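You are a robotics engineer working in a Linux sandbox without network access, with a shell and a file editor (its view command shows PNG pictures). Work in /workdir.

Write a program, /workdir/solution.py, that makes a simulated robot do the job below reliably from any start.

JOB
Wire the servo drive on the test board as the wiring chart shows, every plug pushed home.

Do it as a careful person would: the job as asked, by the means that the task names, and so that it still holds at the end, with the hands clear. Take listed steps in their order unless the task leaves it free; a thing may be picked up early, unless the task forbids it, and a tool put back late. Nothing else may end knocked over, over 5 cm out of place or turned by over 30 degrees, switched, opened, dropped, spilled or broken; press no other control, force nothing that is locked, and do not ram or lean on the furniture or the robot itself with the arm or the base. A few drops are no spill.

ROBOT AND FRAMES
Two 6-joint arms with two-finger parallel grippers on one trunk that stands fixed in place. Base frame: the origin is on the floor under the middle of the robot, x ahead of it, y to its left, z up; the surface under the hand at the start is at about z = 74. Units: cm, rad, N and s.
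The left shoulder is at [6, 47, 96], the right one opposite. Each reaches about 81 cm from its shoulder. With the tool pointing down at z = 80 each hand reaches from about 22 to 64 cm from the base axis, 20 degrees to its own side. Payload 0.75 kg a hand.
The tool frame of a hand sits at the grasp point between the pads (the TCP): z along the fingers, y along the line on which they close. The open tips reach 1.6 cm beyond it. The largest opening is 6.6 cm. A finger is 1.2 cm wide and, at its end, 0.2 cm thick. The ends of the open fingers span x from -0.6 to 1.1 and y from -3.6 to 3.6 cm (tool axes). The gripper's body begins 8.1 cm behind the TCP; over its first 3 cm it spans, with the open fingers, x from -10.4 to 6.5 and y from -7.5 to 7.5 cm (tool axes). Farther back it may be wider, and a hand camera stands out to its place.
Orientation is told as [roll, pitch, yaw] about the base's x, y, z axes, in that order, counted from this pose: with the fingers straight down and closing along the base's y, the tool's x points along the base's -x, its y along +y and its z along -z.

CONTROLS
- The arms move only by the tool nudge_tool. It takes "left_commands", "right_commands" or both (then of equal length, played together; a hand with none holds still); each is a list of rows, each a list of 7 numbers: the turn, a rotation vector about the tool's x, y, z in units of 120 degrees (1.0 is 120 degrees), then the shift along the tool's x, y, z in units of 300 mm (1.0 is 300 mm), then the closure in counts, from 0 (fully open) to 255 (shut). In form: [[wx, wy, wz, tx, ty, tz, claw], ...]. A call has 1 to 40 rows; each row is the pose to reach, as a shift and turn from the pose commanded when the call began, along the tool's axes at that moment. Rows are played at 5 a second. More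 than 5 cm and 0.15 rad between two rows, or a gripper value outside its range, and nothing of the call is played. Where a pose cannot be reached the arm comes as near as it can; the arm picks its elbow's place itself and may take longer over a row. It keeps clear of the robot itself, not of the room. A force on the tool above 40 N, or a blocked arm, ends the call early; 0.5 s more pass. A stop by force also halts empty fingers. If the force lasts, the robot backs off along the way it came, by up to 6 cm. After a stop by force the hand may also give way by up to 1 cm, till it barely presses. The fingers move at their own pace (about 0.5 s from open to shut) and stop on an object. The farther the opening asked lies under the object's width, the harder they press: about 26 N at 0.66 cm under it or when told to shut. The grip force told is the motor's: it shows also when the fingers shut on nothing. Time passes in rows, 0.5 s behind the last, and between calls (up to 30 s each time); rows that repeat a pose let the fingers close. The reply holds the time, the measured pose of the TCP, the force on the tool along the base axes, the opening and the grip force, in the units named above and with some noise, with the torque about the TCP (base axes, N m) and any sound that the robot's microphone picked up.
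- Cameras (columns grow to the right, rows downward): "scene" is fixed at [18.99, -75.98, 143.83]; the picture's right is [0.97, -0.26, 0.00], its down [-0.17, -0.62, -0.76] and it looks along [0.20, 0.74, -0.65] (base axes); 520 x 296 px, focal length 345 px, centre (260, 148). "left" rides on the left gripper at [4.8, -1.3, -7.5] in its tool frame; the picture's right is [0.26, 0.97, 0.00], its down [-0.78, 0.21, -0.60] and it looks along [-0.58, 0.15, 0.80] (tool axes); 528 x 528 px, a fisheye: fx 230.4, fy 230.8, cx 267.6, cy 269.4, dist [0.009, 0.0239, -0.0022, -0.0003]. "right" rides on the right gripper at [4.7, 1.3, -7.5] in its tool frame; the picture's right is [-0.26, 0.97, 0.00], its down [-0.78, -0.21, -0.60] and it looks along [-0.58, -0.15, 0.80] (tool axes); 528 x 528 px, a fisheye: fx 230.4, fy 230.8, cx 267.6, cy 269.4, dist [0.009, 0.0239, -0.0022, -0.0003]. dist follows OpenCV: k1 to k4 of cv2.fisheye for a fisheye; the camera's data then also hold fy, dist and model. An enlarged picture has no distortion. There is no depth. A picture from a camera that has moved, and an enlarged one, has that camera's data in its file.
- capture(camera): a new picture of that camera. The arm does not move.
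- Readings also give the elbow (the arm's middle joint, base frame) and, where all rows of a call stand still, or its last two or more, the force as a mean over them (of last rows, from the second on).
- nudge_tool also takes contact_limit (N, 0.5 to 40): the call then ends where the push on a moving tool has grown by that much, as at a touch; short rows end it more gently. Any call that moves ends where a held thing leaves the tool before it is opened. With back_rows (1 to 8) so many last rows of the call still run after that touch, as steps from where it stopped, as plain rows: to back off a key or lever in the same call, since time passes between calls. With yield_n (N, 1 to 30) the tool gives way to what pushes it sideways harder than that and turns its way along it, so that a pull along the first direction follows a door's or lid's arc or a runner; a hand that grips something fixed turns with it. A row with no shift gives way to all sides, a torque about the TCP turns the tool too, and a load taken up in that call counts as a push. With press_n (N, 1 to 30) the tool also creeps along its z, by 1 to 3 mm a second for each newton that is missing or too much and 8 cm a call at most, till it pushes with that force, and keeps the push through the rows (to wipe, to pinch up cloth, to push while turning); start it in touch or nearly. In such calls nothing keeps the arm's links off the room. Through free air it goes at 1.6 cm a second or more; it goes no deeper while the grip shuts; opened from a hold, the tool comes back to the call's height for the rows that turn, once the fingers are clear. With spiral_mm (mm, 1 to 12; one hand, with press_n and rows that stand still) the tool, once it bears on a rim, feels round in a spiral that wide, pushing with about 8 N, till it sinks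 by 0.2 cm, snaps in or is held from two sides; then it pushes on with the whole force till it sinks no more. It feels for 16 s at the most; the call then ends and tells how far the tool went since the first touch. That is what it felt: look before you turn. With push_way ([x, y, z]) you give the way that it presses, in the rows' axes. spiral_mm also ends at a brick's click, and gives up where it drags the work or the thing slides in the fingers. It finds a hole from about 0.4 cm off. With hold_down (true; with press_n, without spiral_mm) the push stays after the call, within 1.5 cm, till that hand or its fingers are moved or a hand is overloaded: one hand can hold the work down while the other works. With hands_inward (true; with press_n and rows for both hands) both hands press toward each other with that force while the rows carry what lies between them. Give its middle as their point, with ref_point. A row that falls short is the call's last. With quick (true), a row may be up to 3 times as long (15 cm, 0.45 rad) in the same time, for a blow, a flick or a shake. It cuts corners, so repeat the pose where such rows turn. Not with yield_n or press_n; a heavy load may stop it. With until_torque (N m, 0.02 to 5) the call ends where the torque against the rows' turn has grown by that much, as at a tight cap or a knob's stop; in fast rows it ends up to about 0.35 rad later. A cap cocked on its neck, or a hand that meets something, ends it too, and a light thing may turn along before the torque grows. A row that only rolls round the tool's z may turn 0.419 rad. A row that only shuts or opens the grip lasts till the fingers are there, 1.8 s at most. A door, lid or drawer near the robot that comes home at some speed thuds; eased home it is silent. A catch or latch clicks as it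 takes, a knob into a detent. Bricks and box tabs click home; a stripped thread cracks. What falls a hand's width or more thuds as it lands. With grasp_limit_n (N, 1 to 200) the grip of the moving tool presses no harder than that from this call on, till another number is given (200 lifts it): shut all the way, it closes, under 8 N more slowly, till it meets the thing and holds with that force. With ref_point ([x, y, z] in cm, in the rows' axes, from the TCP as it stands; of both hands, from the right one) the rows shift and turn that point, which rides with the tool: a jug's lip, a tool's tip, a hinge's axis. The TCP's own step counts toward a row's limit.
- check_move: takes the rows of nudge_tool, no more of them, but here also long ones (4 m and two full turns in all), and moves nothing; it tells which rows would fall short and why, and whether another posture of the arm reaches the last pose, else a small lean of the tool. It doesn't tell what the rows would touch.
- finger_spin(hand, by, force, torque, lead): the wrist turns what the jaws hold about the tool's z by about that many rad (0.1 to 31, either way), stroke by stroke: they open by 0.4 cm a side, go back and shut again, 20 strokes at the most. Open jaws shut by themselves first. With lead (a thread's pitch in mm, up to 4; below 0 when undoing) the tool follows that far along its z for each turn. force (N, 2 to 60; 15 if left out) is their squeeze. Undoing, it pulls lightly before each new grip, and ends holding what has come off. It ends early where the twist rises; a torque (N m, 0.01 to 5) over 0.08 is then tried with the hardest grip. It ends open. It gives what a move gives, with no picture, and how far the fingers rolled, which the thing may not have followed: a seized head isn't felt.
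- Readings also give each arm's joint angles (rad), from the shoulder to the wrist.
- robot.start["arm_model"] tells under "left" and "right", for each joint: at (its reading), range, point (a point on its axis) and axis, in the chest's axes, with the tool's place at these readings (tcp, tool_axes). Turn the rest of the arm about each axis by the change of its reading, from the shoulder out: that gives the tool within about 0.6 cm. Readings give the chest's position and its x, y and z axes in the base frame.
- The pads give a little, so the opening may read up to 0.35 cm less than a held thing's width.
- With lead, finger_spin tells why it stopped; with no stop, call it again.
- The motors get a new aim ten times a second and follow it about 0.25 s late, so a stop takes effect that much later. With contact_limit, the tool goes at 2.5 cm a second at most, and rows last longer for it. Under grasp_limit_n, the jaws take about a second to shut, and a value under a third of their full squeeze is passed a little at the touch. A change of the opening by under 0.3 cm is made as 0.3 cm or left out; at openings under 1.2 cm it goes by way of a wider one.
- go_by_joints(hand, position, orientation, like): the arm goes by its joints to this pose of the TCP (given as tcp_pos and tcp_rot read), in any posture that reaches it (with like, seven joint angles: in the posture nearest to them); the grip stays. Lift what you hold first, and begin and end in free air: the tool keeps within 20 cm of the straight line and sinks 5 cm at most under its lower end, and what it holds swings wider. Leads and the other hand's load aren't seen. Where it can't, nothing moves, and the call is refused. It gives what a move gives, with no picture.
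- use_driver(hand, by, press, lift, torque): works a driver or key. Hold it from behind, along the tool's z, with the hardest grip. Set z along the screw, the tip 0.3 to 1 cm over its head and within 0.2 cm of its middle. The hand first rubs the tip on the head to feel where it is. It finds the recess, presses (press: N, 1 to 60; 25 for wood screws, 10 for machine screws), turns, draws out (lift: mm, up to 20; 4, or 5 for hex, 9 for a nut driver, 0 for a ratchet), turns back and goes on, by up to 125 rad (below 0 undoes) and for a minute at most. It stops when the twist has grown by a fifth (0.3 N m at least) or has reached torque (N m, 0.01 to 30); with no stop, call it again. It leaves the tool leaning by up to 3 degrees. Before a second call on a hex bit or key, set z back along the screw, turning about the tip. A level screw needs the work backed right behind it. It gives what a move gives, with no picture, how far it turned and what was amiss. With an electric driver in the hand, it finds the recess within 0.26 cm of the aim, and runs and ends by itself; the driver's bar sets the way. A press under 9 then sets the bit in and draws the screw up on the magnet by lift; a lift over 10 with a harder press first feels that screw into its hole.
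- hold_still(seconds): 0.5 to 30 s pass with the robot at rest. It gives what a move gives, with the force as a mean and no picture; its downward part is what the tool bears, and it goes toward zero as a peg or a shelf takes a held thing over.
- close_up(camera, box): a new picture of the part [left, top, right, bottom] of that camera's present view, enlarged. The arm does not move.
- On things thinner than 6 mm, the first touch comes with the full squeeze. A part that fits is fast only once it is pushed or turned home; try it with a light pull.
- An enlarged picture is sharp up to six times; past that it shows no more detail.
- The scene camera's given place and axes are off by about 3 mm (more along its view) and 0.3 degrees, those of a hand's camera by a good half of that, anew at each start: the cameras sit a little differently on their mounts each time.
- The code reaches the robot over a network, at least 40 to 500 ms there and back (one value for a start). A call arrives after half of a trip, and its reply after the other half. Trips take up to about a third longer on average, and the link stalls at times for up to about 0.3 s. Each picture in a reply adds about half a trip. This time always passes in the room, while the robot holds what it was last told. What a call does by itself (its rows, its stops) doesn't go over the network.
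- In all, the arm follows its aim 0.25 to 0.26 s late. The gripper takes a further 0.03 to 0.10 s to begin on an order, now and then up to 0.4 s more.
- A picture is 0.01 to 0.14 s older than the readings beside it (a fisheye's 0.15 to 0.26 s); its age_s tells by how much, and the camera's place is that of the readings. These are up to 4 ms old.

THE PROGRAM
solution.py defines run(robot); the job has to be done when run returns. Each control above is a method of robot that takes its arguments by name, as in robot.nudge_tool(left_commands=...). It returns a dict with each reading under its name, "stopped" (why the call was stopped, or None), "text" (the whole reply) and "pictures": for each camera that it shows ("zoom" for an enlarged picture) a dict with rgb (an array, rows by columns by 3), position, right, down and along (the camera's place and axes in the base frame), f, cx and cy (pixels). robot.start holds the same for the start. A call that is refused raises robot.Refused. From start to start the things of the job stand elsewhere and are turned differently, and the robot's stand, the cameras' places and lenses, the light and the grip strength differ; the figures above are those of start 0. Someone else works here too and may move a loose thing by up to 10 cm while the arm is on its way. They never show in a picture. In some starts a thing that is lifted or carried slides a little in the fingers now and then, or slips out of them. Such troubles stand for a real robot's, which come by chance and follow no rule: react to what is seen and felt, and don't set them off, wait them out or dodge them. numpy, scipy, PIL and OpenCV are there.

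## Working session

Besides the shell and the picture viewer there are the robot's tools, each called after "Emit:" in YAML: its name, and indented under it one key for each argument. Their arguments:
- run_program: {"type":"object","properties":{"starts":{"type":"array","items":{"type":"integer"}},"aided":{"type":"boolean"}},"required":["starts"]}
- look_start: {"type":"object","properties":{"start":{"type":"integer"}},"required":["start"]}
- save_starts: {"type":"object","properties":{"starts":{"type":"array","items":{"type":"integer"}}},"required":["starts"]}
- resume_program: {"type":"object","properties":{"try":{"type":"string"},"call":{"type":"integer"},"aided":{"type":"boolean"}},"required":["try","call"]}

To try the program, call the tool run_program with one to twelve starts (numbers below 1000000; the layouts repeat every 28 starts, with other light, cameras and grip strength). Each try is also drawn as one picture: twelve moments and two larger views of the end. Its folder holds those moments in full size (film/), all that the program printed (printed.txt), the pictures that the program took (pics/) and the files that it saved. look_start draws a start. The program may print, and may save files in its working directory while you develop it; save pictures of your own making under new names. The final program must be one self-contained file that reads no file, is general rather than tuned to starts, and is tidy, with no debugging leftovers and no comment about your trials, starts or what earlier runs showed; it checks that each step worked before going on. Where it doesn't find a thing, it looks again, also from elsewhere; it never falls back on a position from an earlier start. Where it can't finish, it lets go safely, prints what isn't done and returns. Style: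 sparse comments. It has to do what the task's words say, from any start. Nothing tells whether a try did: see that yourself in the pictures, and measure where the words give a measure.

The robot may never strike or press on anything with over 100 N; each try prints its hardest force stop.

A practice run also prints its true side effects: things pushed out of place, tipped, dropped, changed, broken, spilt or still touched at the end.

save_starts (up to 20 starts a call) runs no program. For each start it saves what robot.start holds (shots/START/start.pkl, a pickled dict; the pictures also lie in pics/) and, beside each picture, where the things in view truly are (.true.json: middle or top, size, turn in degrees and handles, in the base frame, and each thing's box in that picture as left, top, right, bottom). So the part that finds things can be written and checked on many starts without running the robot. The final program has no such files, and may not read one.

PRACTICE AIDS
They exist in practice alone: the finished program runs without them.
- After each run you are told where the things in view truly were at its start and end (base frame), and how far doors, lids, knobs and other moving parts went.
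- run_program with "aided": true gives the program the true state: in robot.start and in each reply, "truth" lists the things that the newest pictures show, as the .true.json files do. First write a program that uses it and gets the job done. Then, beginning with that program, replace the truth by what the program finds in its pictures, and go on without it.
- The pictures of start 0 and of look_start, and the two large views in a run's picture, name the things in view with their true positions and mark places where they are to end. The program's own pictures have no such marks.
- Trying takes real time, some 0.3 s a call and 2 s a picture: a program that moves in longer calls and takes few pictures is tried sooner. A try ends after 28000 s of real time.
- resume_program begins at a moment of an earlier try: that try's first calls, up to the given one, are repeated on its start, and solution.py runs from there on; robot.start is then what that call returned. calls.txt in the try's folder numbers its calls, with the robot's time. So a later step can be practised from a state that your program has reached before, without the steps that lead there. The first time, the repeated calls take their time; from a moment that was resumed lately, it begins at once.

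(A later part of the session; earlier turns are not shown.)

```bash
cd /workdir && ls && wc -l src/*.py && cat src/a_core.py src/b_arm.py
```

```text
S.py
att.py
b1.py
b2.py
b3.py
build.py
dev.py
devlog.py
exp.py
exp0.py
f1.py
f2.py
f3.py
fit1.py
g1.py
g2.py
ih.py
kin.py
lag1.py
lib1.py
mk_tmpl.py
mkstate.py
mont.py
obs0.pkl
pics
r12.pkl
r9.pkl
rows15.pkl
runs
sfm.py
shots
simple.py
solution.py
src
start0
startviews.pkl
state.py
t1.py
t2.py
t3.py
t4.py
v
views0.pkl
words.txt
  357 src/a_core.py
  186 src/b_arm.py
   70 src/c_outline.py
  177 src/d_plugs.py
   31 src/e_chart.py
  149 src/f_plan.py
  268 src/g_job.py
 1238 total
"""Wires the servo drive: reads the chart, picks up each plug and pushes it into its labelled socket.

All work is done in the board frame (cm): the origin is the middle socket of the control box,
x points into the sockets, y to the left and z up.
"""
import base64
import zlib

import cv2
import numpy as np
from scipy.spatial.transform import Rotation

SIDE = {"left": 1, "right": -1}
OTHER = {"left": "right", "right": "left"}
EX, EY, EZ = np.eye(3)
TABLE = -4.2
TABLE_IN_BASE = 74.0

SOCKETS = [("POWER", 25.87), ("SENSOR", 20.87), ("POWER", 9.2), ("SENSOR", 4.6), ("LAMP", 0.0),
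           ("KEYS", -4.6), ("PEDAL", -9.2), ("PEDAL", -19.12), ("KEYS", -27.09), ("LAMP", -35.53)]
HOLES = {"POWER": (1.93, 0.99), "SENSOR": (1.33, 0.79), "LAMP": (0.7,), "KEYS": (1.09,), "PEDAL": (1.09,)}

# The lettering of the five labels, 84 x 28 pixels each.
LETTERING = (
@WORDS@
)
WORDS = dict(zip(HOLES, np.frombuffer(zlib.decompress(base64.b64decode(LETTERING)), np.uint8)
                 .reshape(5, 28, 84).astype(np.float32) / 3))


# ---------------------------------------------------------------- geometry

def turn(vector):
    return cv2.Rodrigues(np.asarray(vector, float))[0]


def turn_of(R):
    return Rotation.from_matrix(R).as_rotvec()


def unit(v):
    return v / (np.linalg.norm(v, axis=-1, keepdims=True) + 1e-12)


def wrap(angle):
    return (angle + np.pi) % (2 * np.pi) - np.pi


def frame(R, p):
    T = np.eye(4)
    T[:3, :3], T[:3, 3] = R, p
    return T


def inverse(T):
    return frame(T[:3, :3].T, -T[:3, :3].T @ T[:3, 3])


def apply(T, points):
    return np.asarray(points, float) @ T[:3, :3].T + T[:3, 3]


def shifted(T, by):
    return frame(T[:3, :3], T[:3, 3] + by)


def stepped(T, step):
    """T moved by a shift and a rotation vector along its own axes."""
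    return T @ frame(turn(step[3:]), step[:3])


def step_between(A, B):
    D = inverse(A) @ B
    return np.r_[D[:3, 3], turn_of(D[:3, :3])]


DOWN = np.diag([-1.0, 1.0, -1.0])


def tool_pose(position, yaw=0.0, lean=0.0):
    """Fingers down, leaning forward by lean, with the camera behind them."""
    return frame(turn(EZ * yaw) @ turn(-EY * lean) @ DOWN, position)


def links(hand, q):
    """Shoulder, elbow, wrist and the tool's frame, in the base frame."""
    s = SIDE[hand]
    shoulder = np.array([6.0, 47.0 * s, 96.0])
    R = turn(-EZ * s * q[0]) @ turn(EY * q[1])
    elbow = shoulder + R @ [6.0, 0.0, 30.0]
    R = R @ turn(EY * (q[2] - np.pi / 2))
    wrist = elbow + 30.0 * R[:, 0]
    R = R @ turn(-EX * s * q[3]) @ turn(EY * q[4]) @ turn(-EX * s * q[5])
    return shoulder, elbow, wrist, frame(R @ turn(EY * np.pi / 2), wrist + 19.97 * R[:, 0])


def forward(hand, q):
    return links(hand, q)[3]


def joints_for(hand, T):
    """Joint angles with the elbow up and the wrist bent down; None beyond reach."""
    s = SIDE[hand]
    w = T[:3, 3] - 19.97 * T[:3, 2] - [6.0, 47.0 * s, 96.0]
    upper, crook, d = np.hypot(6, 30), np.arctan2(6, 30), np.linalg.norm(w)
    if not 3.0 < d < upper + 29.99:
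        return None
    q0 = -s * np.arctan2(w[1], w[0])
    q1 = np.arctan2(np.hypot(w[0], w[1]), w[2]) - np.arccos((upper ** 2 + d * d - 900) / (2 * upper * d)) - crook
    q2 = np.pi - np.arccos((upper ** 2 + 900 - d * d) / (60 * upper)) + crook
    M = (turn(-EZ * s * q0) @ turn(EY * (q1 + q2 - np.pi / 2))).T @ T[:3, :3] @ turn(-EY * np.pi / 2)
    return np.array([q0, q1, q2, -s * np.arctan2(M[1, 0], -M[2, 0]), np.arccos(np.clip(M[0, 0], -1, 1)),
                     -s * np.arctan2(M[0, 1], M[0, 2])])


def slopes(function, x, h=1e-4):
    f = function(x)
    return f, np.stack([(function(x + h * e) - f) / h for e in np.eye(len(x))], -1)


def read_joints(reply, hand):
    return np.array(reply[hand + "_joint angles"])[[0, 1, 3, 4, 5, 6]]


def read_pose(reply, hand):
    return frame(Rotation.from_euler("xyz", reply[hand + "_tcp_rot"]).as_matrix() @ DOWN, reply[hand + "_tcp_pos"])


# ---------------------------------------------------------------- pictures

class View:
    """A picture of a hand camera with its lens; T is the camera's frame on the board."""

    def __init__(self, picture, hand, q, opening=0.0):
        self.rgb, self.hand, self.q, self.opening = np.ascontiguousarray(picture["rgb"]), hand, q, opening
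        u, _, v = np.linalg.svd(np.array([picture["right"], picture["down"], picture["along"]], float).T)
        self.read = frame(u @ v, picture["position"])
        self.f = np.array([picture["f"], picture.get("fy", picture["f"])])
        self.c = np.array([picture["cx"], picture["cy"]]) - 0.5
        self.k = np.array(picture["dist"]) if picture.get("model") == "fisheye" else None
        self.T = self.seat = self.maps = None

    def stretch(self, angle):
        a = angle * angle
        return 1 + a * (self.k[0] + a * (self.k[1] + a * (self.k[2] + a * self.k[3])))

    def pixels(self, X):
        """Pixels of points given in the camera's own frame."""
        if self.k is None:
            return X[..., :2] / np.maximum(X[..., 2:], 1e-3) * self.f + self.c
        r = np.hypot(X[..., 0], X[..., 1]) + 1e-9
        angle = np.minimum(np.arctan2(r, X[..., 2]), 1.6)
        return X[..., :2] * (angle * self.stretch(angle) / r)[..., None] * self.f + self.c

    def project(self, points, T=None):
        return self.pixels(apply(inverse(self.T if T is None else T), points))

    def shows(self, uv):
        size = np.array(self.rgb.shape[1::-1])
        inside = ((uv > 1) & (uv < size - 2)).all(-1)
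        return inside if self.k is None else inside & (np.linalg.norm(uv - size / 2, axis=-1) < 0.49 * size[0])

    def past_fingers(self, points):
        """Which points of the board frame the fingers leave in sight."""
        eye = self.seat[:3, 3]
        ray = apply(self.seat @ inverse(self.T), points) - eye
        at = eye + ray * (1.6 - eye[2]) / np.maximum(ray[..., 2:], 1e-3)
        return (at[..., 0] > 1.5) | ((np.abs(at[..., 1]) < self.opening / 2 - 0.5) & (at[..., 0] > -5))

    def sample(self, points, image=None):
        uv = self.project(points).astype(np.float32)
        return cv2.remap(self.rgb if image is None else image, uv, None, cv2.INTER_CUBIC), self.shows(uv)


def grid(corner, right, down, columns, rows, pitch):
    v, u = (np.mgrid[:rows, :columns] + 0.5) * pitch
    return np.asarray(corner, float) + u[..., None] * right + v[..., None] * down


def peak(score):
    """Best score and its place (column, row), to a fraction of a pixel; None at the border."""
    _, best, _, (u, v) = cv2.minMaxLoc(score)
    if not (0 < u < score.shape[1] - 1 and 0 < v < score.shape[0] - 1):
        return best, None
    fine = [0.5 * (a - c) / min(a - 2 * b + c, -1e-9) for a, b, c in (score[v, u - 1:u + 2], score[v - 1:v + 2, u])]
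    return best, np.array([u, v]) + fine


def match(image, template):
    score = cv2.matchTemplate(image, template, cv2.TM_CCOEFF_NORMED)
    return np.nan_to_num(score, nan=0.0, posinf=0.0, neginf=0.0)


# ---------------------------------------------------------------- the board

PITCH = 0.05


def socket_print(word):
    """Label and hole as they appear on a unit's face: y from 2.5 to -2.5, z from 3 to -1.4."""
    P = grid((0, 2.5, 3.0), -EY, -EZ, 100, 88, PITCH)
    y, z, size = np.abs(P[..., 1]), np.abs(P[..., 2]), HOLES[word]
    outside = np.hypot(y, z) - size[0] / 2 if len(size) == 1 else np.maximum(y - size[0] / 2, z - size[1] / 2)
    ink = np.clip(0.5 - outside / PITCH, 0, 1).astype(np.float32)
    ink[8:36, 8:92] = WORDS[word]
    return 1 - ink


PRINTS = {word: socket_print(word) for word in HOLES}
PATCHES = [(7, 8, 43, 28), (50, 8, 43, 28), (24, 44, 52, 32)]


def grey_of(view):
    return cv2.cvtColor(view.rgb, cv2.COLOR_RGB2GRAY).astype(np.float32)


def find_marks(view, reach, least=0.8):
    """Label halves and holes near where the view's pose puts them: board points and their pixels."""
    grey, n = grey_of(view), int(round(reach / PITCH))
    points, seen, names = [], [], []
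    for index, (word, y) in enumerate(SOCKETS):
        centre = np.array([0.0, y, 1.0])
        uv = view.project([centre, centre + 0.1 * EY, centre + 0.1 * EZ])
        blur = 0.1 / (np.linalg.norm(uv[1:] - uv[0], axis=1) + 1e-9) / PITCH
        if not view.shows(uv[0]) or view.T[0, 3] > -1 or blur.max() > 6:
            continue
        model = cv2.GaussianBlur(PRINTS[word], (0, 0), 0.7 * blur[0] + 0.2, sigmaY=0.7 * blur[1] + 0.2)
        corner = np.array([0, y + 2.5 + n * PITCH, 3 + n * PITCH])
        flat, inside = view.sample(grid(corner, -EY, -EZ, 100 + 2 * n, 88 + 2 * n, PITCH), grey)
        for part, (u, v, w, h) in enumerate(PATCHES):
            if not inside[v + n:v + n + h, u + n:u + n + w].all():
                continue
            best, at = peak(match(flat[v:v + h + 2 * n, u:u + w + 2 * n], model[v:v + h, u:u + w]))
            if at is not None and best > (least + 0.1 if part == 2 else least):
                point = np.array([0, y + 2.5 - (u + w / 2) * PITCH, 3 - (v + h / 2) * PITCH])
                points.append(point)
                seen.append(view.project(point - np.r_[0, at - n] * PITCH))
                names.append((index, part))
    return np.array(points), np.array(seen), names


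def search_board(view):
    """Score and base-frame pose (x, y, z, yaw) of the board; the view's T is in the base frame."""
    pitch, grey = 0.125, grey_of(view)
    small = {word: cv2.GaussianBlur(cv2.resize(image, (40, 35), interpolation=cv2.INTER_AREA), (0, 0), 0.8)[2:31, 2:38]
             for word, image in PRINTS.items()}
    height, found = TABLE_IN_BASE - TABLE, (0.0, None)
    for x in np.arange(37.0, 64.0, 0.75):
        for yaw in np.arange(-0.15, 0.16, 0.05):
            right = -turn(EZ * yaw) @ EY
            corner = np.array([x, -5, height + 5.75]) - 60 * right
            flat, inside = view.sample(grid(corner, right, -EZ, 1040, 77, pitch), grey)
            flat[~inside] = 0
            flat += np.float32(2) * (np.indices(flat.shape).sum(0) % 2)
            scores = {word: cv2.dilate(np.maximum(match(flat, image) - 0.45, 0), np.ones((5, 5)))
                      for word, image in small.items()}
            total = sum(scores[word][:, int((26 - y) / pitch):][:, :500] for word, y in SOCKETS)
            _, best, _, (u, v) = cv2.minMaxLoc(total)
            best -= 0.02 * abs(v - 24)
            if best > found[0]:
                origin = corner + (u * pitch + 2.25 + 26) * right
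                found = (best, np.array([origin[0], origin[1], height + (24 - v) * pitch, yaw]))
    return found


class Calibration:
    """Kalman filter over the board's pose and, for each arm, its joint offsets and its camera's seat."""

    PART = {"left": slice(4, 16), "right": slice(16, 28)}

    def __init__(self):
        arm = [0.02, 0.012, 0.012, 0.035, 0.035, 0.035] + [0.3] * 3 + [0.004] * 3
        self.x = np.r_[48.0, -6.0, TABLE_IN_BASE - TABLE, 0.0, np.zeros(24)]
        self.P = np.diag(np.r_[3.0, 3.0, 0.05, 0.08, arm, arm] ** 2)

    def board(self, x=None):
        x = self.x if x is None else x
        return frame(turn(EZ * x[3]), x[:3])

    def offsets(self, hand):
        return self.x[self.PART[hand]][:6]

    def true(self, hand, q, read, x=None):
        """Where a frame that rides on the hand truly is on the board."""
        x = self.x if x is None else x
        return inverse(self.board(x)) @ forward(hand, q + x[self.PART[hand]][:6]) @ inverse(forward(hand, q)) @ read

    def camera(self, view, x=None):
        x = self.x if x is None else x
        return stepped(self.true(view.hand, view.q, view.read, x), x[self.PART[view.hand]][6:])

    def joints(self, hand, T):
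        q = joints_for(hand, self.board() @ T)
        return None if q is None else q - self.offsets(hand)

    def fit(self, view, points, seen, softness):
        """State, covariance, camera pose and pixel errors that explain one picture's marks."""
        prior = np.r_[self.x, np.zeros(6)]
        spread = np.diag(np.r_[np.zeros(28), [0.04] * 3, [0.0012] * 3] ** 2)
        spread[:28, :28] = self.P
        weight, x = np.linalg.inv(spread), prior.copy()
        used = np.r_[0:4, self.PART[view.hand], 28:34]

        def place(values):
            state = x.copy()
            state[used] = values
            return stepped(self.camera(view, state), state[28:])

        for soft in softness:
            error, part = slopes(lambda values: (view.project(points, place(values)) - seen).ravel(), x[used])
            J = np.zeros((len(error), 34))
            J[:, used] = part
            w = np.repeat(1 / (1 + (error.reshape(-1, 2) ** 2).sum(1) / soft ** 2), 2) / (0.6 * soft) ** 2
            H = J.T @ (J * w[:, None]) + weight
            x = x - np.linalg.solve(H, J.T @ (w * error) + weight @ (x - prior))
        T = place(x[used])
        return x[:28], np.linalg.inv(H)[:28, :28], T, np.linalg.norm(view.project(points, T) - seen, axis=1)

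    def doubt(self, view):
        """How far from their predicted places the marks may lie, in cm."""
        T = self.camera(view)
        y = np.clip(T[1, 3] + np.array([-15, 0, 15]), -36, 26)
        points = apply(inverse(T), np.c_[np.zeros(3), y, np.ones(3)])
        _, J = slopes(lambda x: apply(self.camera(view, x), points).ravel(), self.x)
        return 3 * np.sqrt(np.diag(J @ self.P @ J.T).max())

    def observe(self, view, learn=True, start=None):
        """Sets the view's pose from the labels that it shows; returns the marks that agree with it."""
        view.T = self.camera(view) if start is None else start
        reach, scale = np.clip(self.doubt(view) + 0.25, 0.4, 1.6), view.f[0] / 230
        for radius, softness in ((reach, (12, 6, 3, 1.5, 0.8)), (0.25, (3, 1.5, 0.8, 0.5, 0.4))):
            points, seen, names = find_marks(view, radius)
            if len(names) < 3:
                view.T = self.camera(view)
                return []
            x, P, view.T, error = self.fit(view, points, seen, np.array(softness) * np.sqrt(scale))
        good = [name for name, e in zip(names, error) if e < 0.8 * scale]
        if len(good) < max(3, 0.6 * len(names)):
            view.T = self.camera(view)
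            return []
        if learn and len(good) >= 5:
            self.x, self.P = x, P
        return good

    def acquire(self, view):
        """Finds the board in an arm's first picture of it."""
        view.T = view.read
        score, pose = search_board(view)
        if score < 1.0:
            return False
        if self.P[0, 0] > 8:
            self.x[[0, 1, 3]] = pose[[0, 1, 3]]
        return len(self.observe(view, start=inverse(self.board(pose)) @ view.read)) >= 8

    def set_seat(self, hand, shift):
        at = self.PART[hand].start + 6 + np.arange(3)
        self.x[at], self.P[at, at] = shift, 0.04 ** 2
# ---------------------------------------------------------------- arms

ROW_SHIFT, ROW_TURN = 4.6, 0.14
JOINT_LOW = np.array([-2.9, -1.7, 0.42, -2.9, 0.09, -2.95])
JOINT_HIGH = np.array([2.9, 1.19, 2.95, 2.9, 2.12, 2.95])
STIFFNESS = np.array([100.0, 250.0, 270.0, 100.0, 230.0, 16.0])
OPEN = 6.6


class Trouble(Exception):
    """A step did not work and has to be tried anew."""


def claw_for(opening):
    return float(np.clip(255 * (1 - opening / OPEN), 0, 255))


def blend(A, B, share):
    return frame(turn(share * turn_of(B[:3, :3] @ A[:3, :3].T)) @ A[:3, :3], A[:3, 3] + share * (B[:3, 3] - A[:3, 3]))


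def heading(T):
    """The yaw of a tool pose."""
    return np.arctan2(-T[0, 1], T[1, 1])


def line(A, B, shift, angle):
    step = step_between(A, B)
    n = int(max(1, np.ceil(np.linalg.norm(step[:3]) / shift), np.ceil(np.linalg.norm(step[3:]) / angle)))
    return [blend(A, B, k / n) for k in range(1, n + 1)]


class Arm:
    """Moves one arm in the board frame, leading each joint by the lag that its friction causes."""

    def __init__(self, robot, hand, calibration):
        self.robot, self.hand, self.cal, self.side = robot, hand, calibration, SIDE[hand]
        self.partner = None
        self.lose_aim(robot.start)
        self.claw = 0.0
        self.way = np.ones(6)
        self.gains = np.ones(3)
        self.last = None

    def lose_aim(self, reply):
        """After a stop the commanded pose is only roughly known, till the next jump."""
        self.reply, self.aim, self.aim_known = reply, read_pose(reply, self.hand), False
        self.goal = self.farthest = self.joints()

    def take(self, reply):
        self.reply = reply
        if reply["stopped"]:
            self.lose_aim(reply)
            self.partner.lose_aim(reply)
        return reply["stopped"]

    def joints(self):
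        rough, fine = read_joints(self.reply, self.hand), joints_for(self.hand, read_pose(self.reply, self.hand))
        return fine if fine is not None and np.abs(fine - rough).max() < 0.02 else rough

    def pose(self):
        return self.cal.true(self.hand, self.joints(), read_pose(self.reply, self.hand))

    def width(self):
        return self.reply[self.hand + "_gripper_width"]

    def force(self):
        return self.cal.board()[:3, :3].T @ np.array(self.reply[self.hand + "_ft_force"])

    def reaches(self, T, spare=0.0):
        q = self.cal.joints(self.hand, T)
        return q is not None and (q > JOINT_LOW + spare).all() and (q < JOINT_HIGH - spare).all()

    def near(self, P):
        """A quick test that rules out what is far beyond this arm's reach."""
        return np.linalg.norm(apply(self.cal.board(), P[:3, 3])[:2] - [6.0, 47.0 * self.side]) < 75

    def lag(self, q, way):
        """How far each joint stops from its command after moving up (way 1) or down (way -1)."""
        shoulder, _, wrist, _ = links(self.hand, q)
        lifting = 0.0009 * np.linalg.norm((wrist - shoulder)[:2])
        return np.where(way > 0, [-0.003, 0.003, -0.003, -0.002, -0.003, -0.002],
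                        [0.003, lifting, 0.013, 0.004, 0.004, 0.002])

    def play(self, aims, **options):
        """Plays commanded poses of the base frame; returns why the robot stopped early, if it did."""
        poses, last = [], self.aim
        for aim in aims:
            poses += line(last, aim, ROW_SHIFT, ROW_TURN)
            last = aim
        for k in range(0, len(poses), 40):
            steps = [step_between(self.aim, T) for T in poses[k:k + 40]]
            rows = [[*map(float, s[3:] / (2 * np.pi / 3)), *map(float, s[:3] / 30), self.claw] for s in steps]
            if self.take(self.robot.nudge_tool(**{self.hand + "_commands": rows}, **options)):
                return self.reply["stopped"]
            self.aim = poses[k:k + 40][-1]
        return None

    def command(self, T):
        q = self.cal.joints(self.hand, T)
        if q is None:
            raise Trouble("a pose is out of reach")
        ahead = (q - self.farthest) * self.way
        self.way = np.where(ahead < -0.005, -self.way, self.way)
        self.farthest = np.where((ahead > 0) | (ahead < -0.005), q, self.farthest)
        self.goal = q
        return q - self.lag(q, self.way)

    def move(self, *poses, shift=2.6, angle=0.11, settle=1, **options):
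        path, last = [], self.cal.true(self.hand, self.goal, forward(self.hand, self.goal))
        for T in poses:
            path += line(last, T, shift, angle)
            last = T
        return self.play([forward(self.hand, self.command(T)) for T in path + [last] * settle], **options)

    def bear(self, T, point, force):
        """Holds the tool at T while it pushes on that point with that force."""
        q, tip = self.cal.joints(self.hand, T), apply(inverse(T), point)
        if q is None:
            raise Trouble("a pose is out of reach")
        self.goal = self.farthest = q
        _, J = slopes(lambda angles: apply(forward(self.hand, angles), tip) / 100, q)
        bend = J.T @ self.cal.board()[:3, :3] @ force / STIFFNESS
        return self.play([forward(self.hand, q - self.lag(q, self.way) + bend)] * 2)

    def route(self, A, B):
        """Poses from A to B with the wrist on a straight line, turning the way that the joints allow."""
        wrists = [apply(T, -19.97 * EZ) for T in (A, B)]
        short = wrap(heading(B) - heading(A))
        for swing in (short, short - 2 * np.pi * np.sign(short)):
            unturned = frame(turn(-EZ * swing) @ B[:3, :3], B[:3, 3])
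            n = int(max(2, abs(swing) / 0.1, np.linalg.norm(wrists[1] - wrists[0]) / 2.5))
            path = []
            for share in np.arange(n + 1) / n:
                R = turn(EZ * swing * share) @ blend(A, unturned, share)[:3, :3]
                path.append(frame(R, wrists[0] + share * (wrists[1] - wrists[0]) + 19.97 * R[:, 2]))
            joints = [self.cal.joints(self.hand, T) for T in path]
            if all(q is not None for q in joints) and np.abs(np.diff(joints, axis=0)).max() < 1:
                return path[1:]
        raise Trouble("no way to the next pose")

    def travel(self, T, height, **options):
        """Goes to T by way of that height."""
        self.regain_aim()
        here = self.pose()
        A, B = (shifted(P, EZ * max(height - P[2, 3], 0)) for P in (here, T))
        stopped = self.move(A, *self.route(A, B), T, shift=3.5, angle=0.13, **options)
        if stopped:
            raise Trouble(stopped)

    def jump(self, T):
        """Goes by joints to a pose in free air, which also makes the commanded pose known."""
        q = self.cal.joints(self.hand, T)
        if q is None:
            raise Trouble("a pose is out of reach")
        aim = forward(self.hand, q)
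        if not self.take(self.robot.go_by_joints(
                hand=self.hand, position=aim[:3, 3].tolist(), like=np.insert(q, 2, 0.0).tolist(),
                orientation=Rotation.from_matrix(aim[:3, :3] @ DOWN).as_euler("xyz").tolist())):
            self.aim, self.aim_known = aim, True
            self.goal = self.farthest = self.joints()

    def regain_aim(self):
        if not self.aim_known:
            self.jump(shifted(self.pose(), EZ))

    def grip(self, opening, **options):
        self.claw = claw_for(opening)
        return self.play([self.aim] * 2, **options)

    def look(self, centre=None, half=60):
        """A new picture, or an enlarged one of the square around that pixel."""
        if centre is None:
            picture = self.robot.capture(camera=self.hand)["pictures"][self.hand]
        else:
            u, v = (int(c) for c in np.clip(centre, half, 528 - half))
            box = [u - half, v - half, u + half, v + half]
            picture = self.robot.close_up(camera=self.hand, box=box)["pictures"]["zoom"]
        view = View(picture, self.hand, self.joints(), self.width())
        view.T = self.cal.camera(view)
        view.seat = inverse(self.pose()) @ view.T
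        gains = table_gains(view) if centre is None else None
        self.gains = self.gains if gains is None else gains
        view.maps = colour_maps(view.rgb, self.gains)
        self.last = view if centre is None else self.last
        return view
```

```bash
cd /workdir && cat src/d_plugs.py src/f_plan.py
```

```text
# ---------------------------------------------------------------- plugs

BODY, TIP = 3.2, 1.0
# Width and height, or the diameter, of each plug's body and of its tip.
SHAPES = {"POWER": ((2.2, 1.5), (1.8, 0.85)), "SENSOR": ((1.6, 1.4), (1.2, 0.65)),
          "PEDAL": ((1.6,), (0.95,)), "KEYS": ((1.6,), (0.95,)), "LAMP": ((1.6,), (0.55,))}
NOSE = BODY / 2 + TIP
COLOURS = ("black", "yellow", "blue", "green", "red")
TABLE_RGB = np.array([125.0, 145.0, 120.0])
TABLE_AREA = grid((-1.0, 38.0, TABLE), -EY, -EX, 162, 51, 0.5)


def prism(size, rear, front, bevel):
    """Corners of a box or cylinder along x, with bevelled edges."""
    if len(size) == 1:
        circle = np.stack([f(np.arange(20) * np.pi / 10) for f in (np.cos, np.sin)], -1)
        ends, middle = circle * (size[0] / 2 - bevel), circle * size[0] / 2
    else:
        square, half = np.array([[1, 1], [1, -1], [-1, -1], [-1, 1]]), np.array(size) / 2
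        ends, middle = square * (half - bevel), np.r_[square * (half - [bevel, 0]), square * (half - [0, bevel])]
    return np.array([(x, *p) for x, ring in ((rear, ends), (rear + bevel, middle), (front - bevel, middle), (front, ends))
                     for p in ring])


BOOT = prism((0.85,), -BODY / 2 - 3, -BODY / 2, 0)


class Lead:
    """A lead with its two sockets. A plug's frame sits in the middle of its body, with x toward the tip."""

    def __init__(self, word, colour):
        self.word, self.colour = word, colour
        size, tip = SHAPES[word]
        self.width, self.height, self.flat = size[0], size[-1], len(size) == 2
        self.body = prism(size, -BODY / 2, BODY / 2, 0.06 * len(size))
        self.tip = prism(tip, BODY / 2, NOSE, 0.03)
        self.sockets = [y for name, y in SOCKETS if name == word]
        self.length = 47.5 if word == "LAMP" else 34.0
        self.home = []

    def free(self):
        return [y for y in self.sockets if y not in self.home]

    def lying(self, x, y, yaw):
        return frame(turn(EZ * yaw), [x, y, TABLE + self.height / 2])


def plugged(y, depth=TIP, z=0.0):
    """A plug whose tip is that deep in the socket at y."""
    return frame(np.eye(3), [depth - NOSE, y, z])


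def bearing(P):
    return np.arctan2(P[1, 0], P[0, 0])


def ramp(value, low, high):
    return np.clip((value - low) / (high - low), 0, 1).astype(np.float32)


def table_gains(view):
    """Colour gains that give the table its standard colour; None if too little of it shows."""
    rgb, inside = view.sample(TABLE_AREA)
    seen = rgb[inside & view.past_fingers(TABLE_AREA)].astype(float) + 1
    if len(seen) < 300:
        return None
    return TABLE_RGB / np.median(seen / seen[:, 1:2], axis=0) / np.percentile(seen[:, 1], 60)


def colour_maps(rgb, gains):
    """For each colour, how much every pixel looks like it (0 to 1)."""
    r, g, b = np.moveaxis(cv2.GaussianBlur(rgb * gains.astype(np.float32), (0, 0), 0.6), -1, 0)
    total = r + g + b + 20
    tint = cv2.GaussianBlur((g - (r + b) / 2) / total, (0, 0), 0.8)
    spread = (np.maximum(np.maximum(r, g), b) - np.minimum(np.minimum(r, g), b)) / total
    like = cv2.resize(ramp(np.abs(tint - 0.06), 0.035, 0.02) * ramp(spread, 0.16, 0.12) * ramp(g, 40, 80), (66, 66),
                      interpolation=cv2.INTER_AREA)
    small = cv2.resize(g, (66, 66), interpolation=cv2.INTER_AREA)
    level = cv2.GaussianBlur(like ** 2 * small, (0, 0), 3) + 0.002 * TABLE_RGB[1]
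    light = g / cv2.resize(level / (cv2.GaussianBlur(like ** 2, (0, 0), 3) + 0.002), g.shape[::-1])
    return {"red": ramp((r - np.maximum(g, b)) / total, 0.0, 0.33),
            "yellow": ramp((np.minimum(r, g) - b) / total, 0.03, 0.22) * ramp(light, 0.3, 0.6),
            "green": ramp((g - np.maximum(r, b)) / total, 0.06, 0.21),
            "blue": ramp((b - np.maximum(r, g)) / total, -0.03, 0.2),
            "black": ramp(light, 1.0, 0.72) * ramp(tint, 0.06, 0.02) * ramp(spread, 0.2, 0.1),
            "white": ramp((r - g) / total, -0.04, -0.012) * ramp(light, 0.8, 1.0) * ramp(spread, 0.18, 0.11)}


def fit_plug(view, lead, T, spread, reach, with_tip=False):
    """Refines a plug's pose on the board from its outline; also returns the share of it that agrees."""
    start = inverse(view.T) @ T
    free = np.flatnonzero(spread)

    def place(x):
        step = np.zeros(6)
        step[free] = x
        return stepped(start, step)

    def edges_of(x):
        here = place(x)
        points, normals = hull_points(view, here, lead.body, 64)
        boot = view.pixels(apply(here, BOOT))
        keep = ~within(view.pixels(apply(here, points)), boot)
        groups = [(view, view.maps[lead.colour], place, points[keep], normals[keep])]
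        if with_tip:
            points, normals = hull_points(view, here, lead.tip, 48)
            keep = ~within(view.pixels(apply(here, points)), view.pixels(apply(here, lead.body)))
            if keep.sum() > 3:
                groups.append((view, view.maps["white"], place, points[keep], normals[keep]))
        return groups

    x, agreement = fit_outline(edges_of, np.asarray(spread)[free], np.repeat(np.geomspace(reach, 0.07, 5), 2))
    return view.T @ place(x), agreement


def within(uv, corners):
    outline = cv2.convexHull(corners.astype(np.float32))
    return np.array([cv2.pointPolygonTest(outline, (float(u), float(v)), False) >= 0 for u, v in uv])


def patch(xs, ys):
    return np.array([(x, y, 0.0) for x in xs for y in ys])


def plug_scores(view, lead, poses):
    """How well a plug at each pose explains the colours: on its body and boot, and not round it."""
    half = lead.width / 2

    def mean(image, points):
        uv = view.project(np.einsum("nij,kj->nki", poses[:, :3, :3], points) + poses[:, None, :3, 3])
        return cv2.remap(image, uv.astype(np.float32), None, cv2.INTER_LINEAR).mean(1)

    own, top = view.maps[lead.colour], 0.35 * EZ
    body = mean(own, patch(np.linspace(-1.3, 1.3, 7), np.array([-1, 0, 1]) * (half - 0.25)))
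    boot = mean(own, patch([-2.0, -2.4, -2.9], [0]))
    flanks = mean(own, patch([-1.2, 0, 1.2], [-half - 0.8, half + 0.8]))
    behind = mean(own, patch([-2.6, -3.1], [-0.8, 0.8]))
    tip = patch([2.2, 2.5], [-0.35, 0, 0.35]) + top * lead.flat
    score = body + 0.3 * (boot - 1) - 0.5 * flanks - 0.3 * behind - 0.4 * mean(own, tip)
    if lead.flat:
        score += (0.5 if lead.colour == "black" else 0.2) * (mean(view.maps["white"], tip) - 0.8)
    return score


def find_plugs(view, lead):
    """Plugs of this lead that lie on the table: score and pose, the best first."""
    pitch = 0.2
    area = grid((-0.4, 37.8, TABLE + 0.8), -EY, -EX, 402, 130, pitch)
    own, inside = view.sample(area, view.maps[lead.colour])
    usable = inside & view.past_fingers(area) & (np.linalg.norm(area - view.T[:3, 3], axis=-1) < 1.7 * (view.T[2, 3] - TABLE))
    disc = cv2.getStructuringElement(cv2.MORPH_ELLIPSE, (9, 9)).astype(np.float32)
    thick = cv2.filter2D(np.clip(own, 0, 1) * usable, -1, disc / disc.sum(), borderType=cv2.BORDER_CONSTANT)
    found = []
    for _ in range(8):
        _, best, _, (u, v) = cv2.minMaxLoc(thick)
        if best < 0.42:
            break
        cv2.circle(thick, (u, v), 13, 0, -1)
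        x, y, _ = area[v, u]
        poses = np.array([stepped(lead.lying(x, y, yaw), [along, across, 0, 0, 0, 0])
                          for yaw in np.arange(32) * np.pi / 16
                          for along in np.arange(-1.2, 1.3, 0.3) for across in (-0.3, 0, 0.3)])
        T = poses[np.argmax(plug_scores(view, lead, poses))]
        T, agreement = fit_plug(view, lead, T, [0.4, 0.4, 0.08, 0, 0, 0.2], 0.4)
        score = plug_scores(view, lead, T[None])[0] + 0.5 * (agreement - 0.7)
        ends = apply(T, patch([-2.6, 2.6], [-1, 1]))
        if score > 0.3 and (view.shows(view.project(ends)) & view.past_fingers(ends)).all():
            found.append((score, T))
    return distinct(found)


def distinct(found):
    kept = []
    for score, T in sorted(found, key=lambda item: -item[0]):
        if all(np.linalg.norm(T[:2, 3] - other[:2, 3]) > 1.5 + 1.2 * (score < 0.55) for _, other in kept):
            kept.append((score, T))
    return kept
# ---------------------------------------------------------------- planning

HIGH = 7.0
PLATFORM_FRONT, PLATFORM_TOP = 18.7, 86.0
# What stands on the board: least x, least y, greatest y and top.
FIXTURES = [(-0.15, -39.0, 31.0, 3.5), (1.5, -13.0, 31.0, 5.4), (4.4, -31.0, -26.0, 15.2),
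            (5.2, -38.0, -26.0, 15.2), (14.0, -45.0, 45.0, 30.0)]
FINGER = np.array([(x, y, z) for z, thick in zip(np.linspace(1.6, -5, 8), (0.1, 0.7, 1.3, 1.6, 1.9, 2.2, 2.5, 2.6))
                   for x in (0.1 - 0.364 * (1.6 - z), 1.0 + 0.333 * (1.6 - z)) for y in (0, thick)])
HAND = np.array([(x, y, -7.3) for x in (-2, 2) for y in np.linspace(-7.6, 7.6, 11)]
                + [(x, y, z) for x, z in ((6.6, -7), (-7, -9), (-10.3, -9.6), (-11.3, -12)) for y in (-2.6, 0, 2.6)])


class Grip:
    """How the fingers take a plug: leaning along it, tilted round it, turned, and where along its body."""

    def __init__(self, lean, tilt=0.0, twist=0.0, along=-0.55, play=1.3, gap=0.0):
        self.lean, self.tilt, self.twist, self.along, self.play, self.gap = lean, tilt, twist, along, play, gap

    def changed(self, **values):
        return Grip(**{**vars(self), **values})

    def cost(self):
        return abs(self.lean - 0.33) + 3 * abs(self.tilt) + 2 * abs(np.sin(self.twist))

    def offset(self, lead):
        """The tool's frame on the plug once the fingers have squared it."""
        sin, cos = np.sin(self.lean), np.cos(self.lean)
        lowest = self.gap - lead.height / 2 + (lead.width + self.play) / 2 * abs(np.sin(self.tilt))
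        up = 1.6 * cos + sin + lowest / np.cos(self.tilt)
        way = np.sign(np.cos(self.twist))
        return tool_pose([self.along - way * (up * sin - 0.55) / cos, 0, up], np.pi * (way < 0), self.lean)

    def on(self, lead, P):
        """The tool's pose to take the plug that lies at P."""
        turned = turn(EZ * (bearing(P) + np.arctan(np.tan(self.twist)))) @ turn(EX * self.tilt)
        return frame(turned, P[:3, 3]) @ self.offset(lead)


GRIPS = sorted((Grip(lean, tilt, twist, play=0.9 if tilt else 1.3) for lean in (0.3, 0.38, 0.47, 0.15, 0.6, 0.72, 0.0)
                for tilt in (0, 0.13, -0.13, 0.25, -0.25, 0.38, -0.38) for twist in (0, 0.25, -0.25)), key=Grip.cost)
REVERSED = [grip.changed(twist=np.pi) for grip in GRIPS if not grip.twist and grip.lean < 0.5]


class Planner:
    """Tells which poses and grips are within reach and clear of the furniture."""

    def __init__(self, calibration):
        self.cal, self.leads = calibration, []

    def spot(self, x, base_y, z):
        B = self.cal.board()
        return np.array([x, (base_y - B[1, 3] - B[1, 0] * x) / B[1, 1], z])

    def fits(self, arm, T, opening, own=None):
        if not arm.reaches(T, 0.03):
            return False
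        finger = FINGER + EY * opening / 2
        points = np.r_[finger, finger * [1, -1, 1], HAND]
        x, y, z = apply(T, points).T
        plugs = [(-5.5, at - lead.width / 2 - 0.3, at + lead.width / 2 + 0.3, 1.1)
                 for lead in self.leads for at in lead.home if at != own]
        if any(((x > front) & (y > low) & (y < high) & (z < top)).any() for front, low, high, top in FIXTURES + plugs):
            return False
        read = apply(forward(arm.hand, self.cal.joints(arm.hand, T)), points)
        return z.min() > TABLE - 0.4 and not ((read[:, 0] < PLATFORM_FRONT) & (read[:, 2] < PLATFORM_TOP)).any()

    def can_take(self, arm, lead, P, grip):
        T = grip.on(lead, P)
        return self.fits(arm, T, lead.width + grip.play) and arm.reaches(shifted(T, EZ * (HIGH - T[2, 3])))

    def can_plug(self, arm, lead, y, grip):
        return all(self.fits(arm, plugged(y, depth, z) @ grip.offset(lead), lead.width + 0.8, y)
                   for depth, z in ((TIP, 0), (-2.5, 0), (0, HIGH)))

    def direct(self, arm, lead, P, y, grips=GRIPS):
        """The best grip with which this arm can both take the plug and push it into the socket at y."""
        if not arm.near(P) or not arm.near(plugged(y)):
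            return None
        for grip in grips:
            if self.can_take(arm, lead, P, grip) and self.can_plug(arm, lead, y, grip):
                return grip
        return None

    def relay(self, arms, lead, P, y, room):
        """Arm, grip and a free place on the table from which the plug can then be plugged in."""
        plain = [grip for grip in GRIPS if not grip.tilt and not grip.twist]
        takers = [(arm, [grip for grip in plain if self.can_plug(arm, lead, y, grip)]) for arm in arms]
        givers = [(arm, grip) for grip in GRIPS + REVERSED for arm in arms
                  if arm.near(P) and self.can_take(arm, lead, P, grip)]
        givers = list({(arm.hand, grip.lean, grip.twist > 3): (arm, grip) for arm, grip in givers[::-1]}.values())
        givers.sort(key=lambda giver: giver[1].cost() + 2 * (giver[1].twist > 3))
        places = []
        for x in np.arange(-21.0, -7.0, 1.5):
            for base_y in np.arange(-16.0, 16.1, 2.0):
                for yaw in np.arange(-3, 4) * np.pi / 6:
                    Q = lead.lying(*self.spot(x, base_y, 0)[:2], yaw)
                    boot = apply(Q, -2.5 * EX)
                    if all(np.linalg.norm(boot - [-4, at, 0]) < lead.length - 5 for at in lead.home):
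                        cost = (0.03 * np.linalg.norm(Q[:2, 3] - P[:2, 3]) + 0.6 * abs(wrap(yaw - bearing(P)))
                                - room(Q) + 2 * (np.linalg.norm(Q[:2, 3] - P[:2, 3]) < 3))
                        places.append((cost, Q))
        for _, Q in sorted(places, key=lambda place: place[0]) if givers else ():
            if any(all(self.direct(arm, lead, shifted(Q, -EY * arm.side * spare), y, grips) for spare in (3, 0))
                   for arm, grips in takers):
                for arm, grip in givers:
                    if self.fits(arm, Q @ grip.offset(lead), lead.width + 1.3) and arm.reaches(
                            shifted(Q @ grip.offset(lead), EZ * 9)):
                        return arm, grip, Q
        return None


class Survey:
    """What lies on the table: each lead's loose plugs, and a map of each colour."""

    PITCH = 0.25
    AREA = grid((-0.4, 37.8, TABLE + 0.3), -EY, -EX, 322, 104, PITCH)

    def __init__(self, views, leads):
        self.maps = {colour: np.zeros(self.AREA.shape[:2], np.float32) for colour in COLOURS}
        nearest = np.full(self.AREA.shape[:2], np.inf)
        for view in views:
            distance = np.linalg.norm(self.AREA - view.T[:3, 3], axis=-1)
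            use = view.shows(view.project(self.AREA)) & view.past_fingers(self.AREA) & (distance < nearest)
            nearest[use] = distance[use]
            for colour in COLOURS:
                self.maps[colour][use] = view.sample(self.AREA, view.maps[colour])[0][use]
            for lead in leads:
                for y in lead.home:
                    outline = view.project(apply(plugged(y), np.r_[1.2 * lead.body, BOOT]))
                    if view.shows(outline).all():
                        cv2.fillConvexPoly(view.maps[lead.colour], cv2.convexHull(outline.astype(np.int32)), 0)
        taken = cv2.GaussianBlur(np.max(list(self.maps.values()), axis=0), (0, 0), 0.7) > 0.45
        self.space = self.PITCH * cv2.distanceTransform((~taken).astype(np.uint8), cv2.DIST_L2, 3)
        self.plugs = {lead: distinct([found for view in views for found in find_plugs(view, lead)])[:len(lead.free())]
                      for lead in leads if lead.free()}

    def at(self, image, points):
        cells = np.rint((self.AREA[0, 0, :2] - points[:, :2]) / self.PITCH).astype(int)
        return image[tuple(np.clip(cells, 0, np.array(image.shape) - 1).T)]

    def room(self, P):
        """How free the table is where a plug would lie at P, from 0 to 3."""
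        space = np.minimum(self.at(self.space, apply(P, patch(np.arange(-2.5, 2.6), [0]))), 3)
        return (space.min() + space.mean()) / 2

    def clutter(self, lead, P):
        others = np.max([image for colour, image in self.maps.items() if colour != lead.colour], axis=0)
        return ramp(self.at(others, apply(P, patch(np.arange(-1.5, 2.1, 0.25), np.arange(-2, 2.1, 0.25)))), 0.3, 0.7).mean()
```

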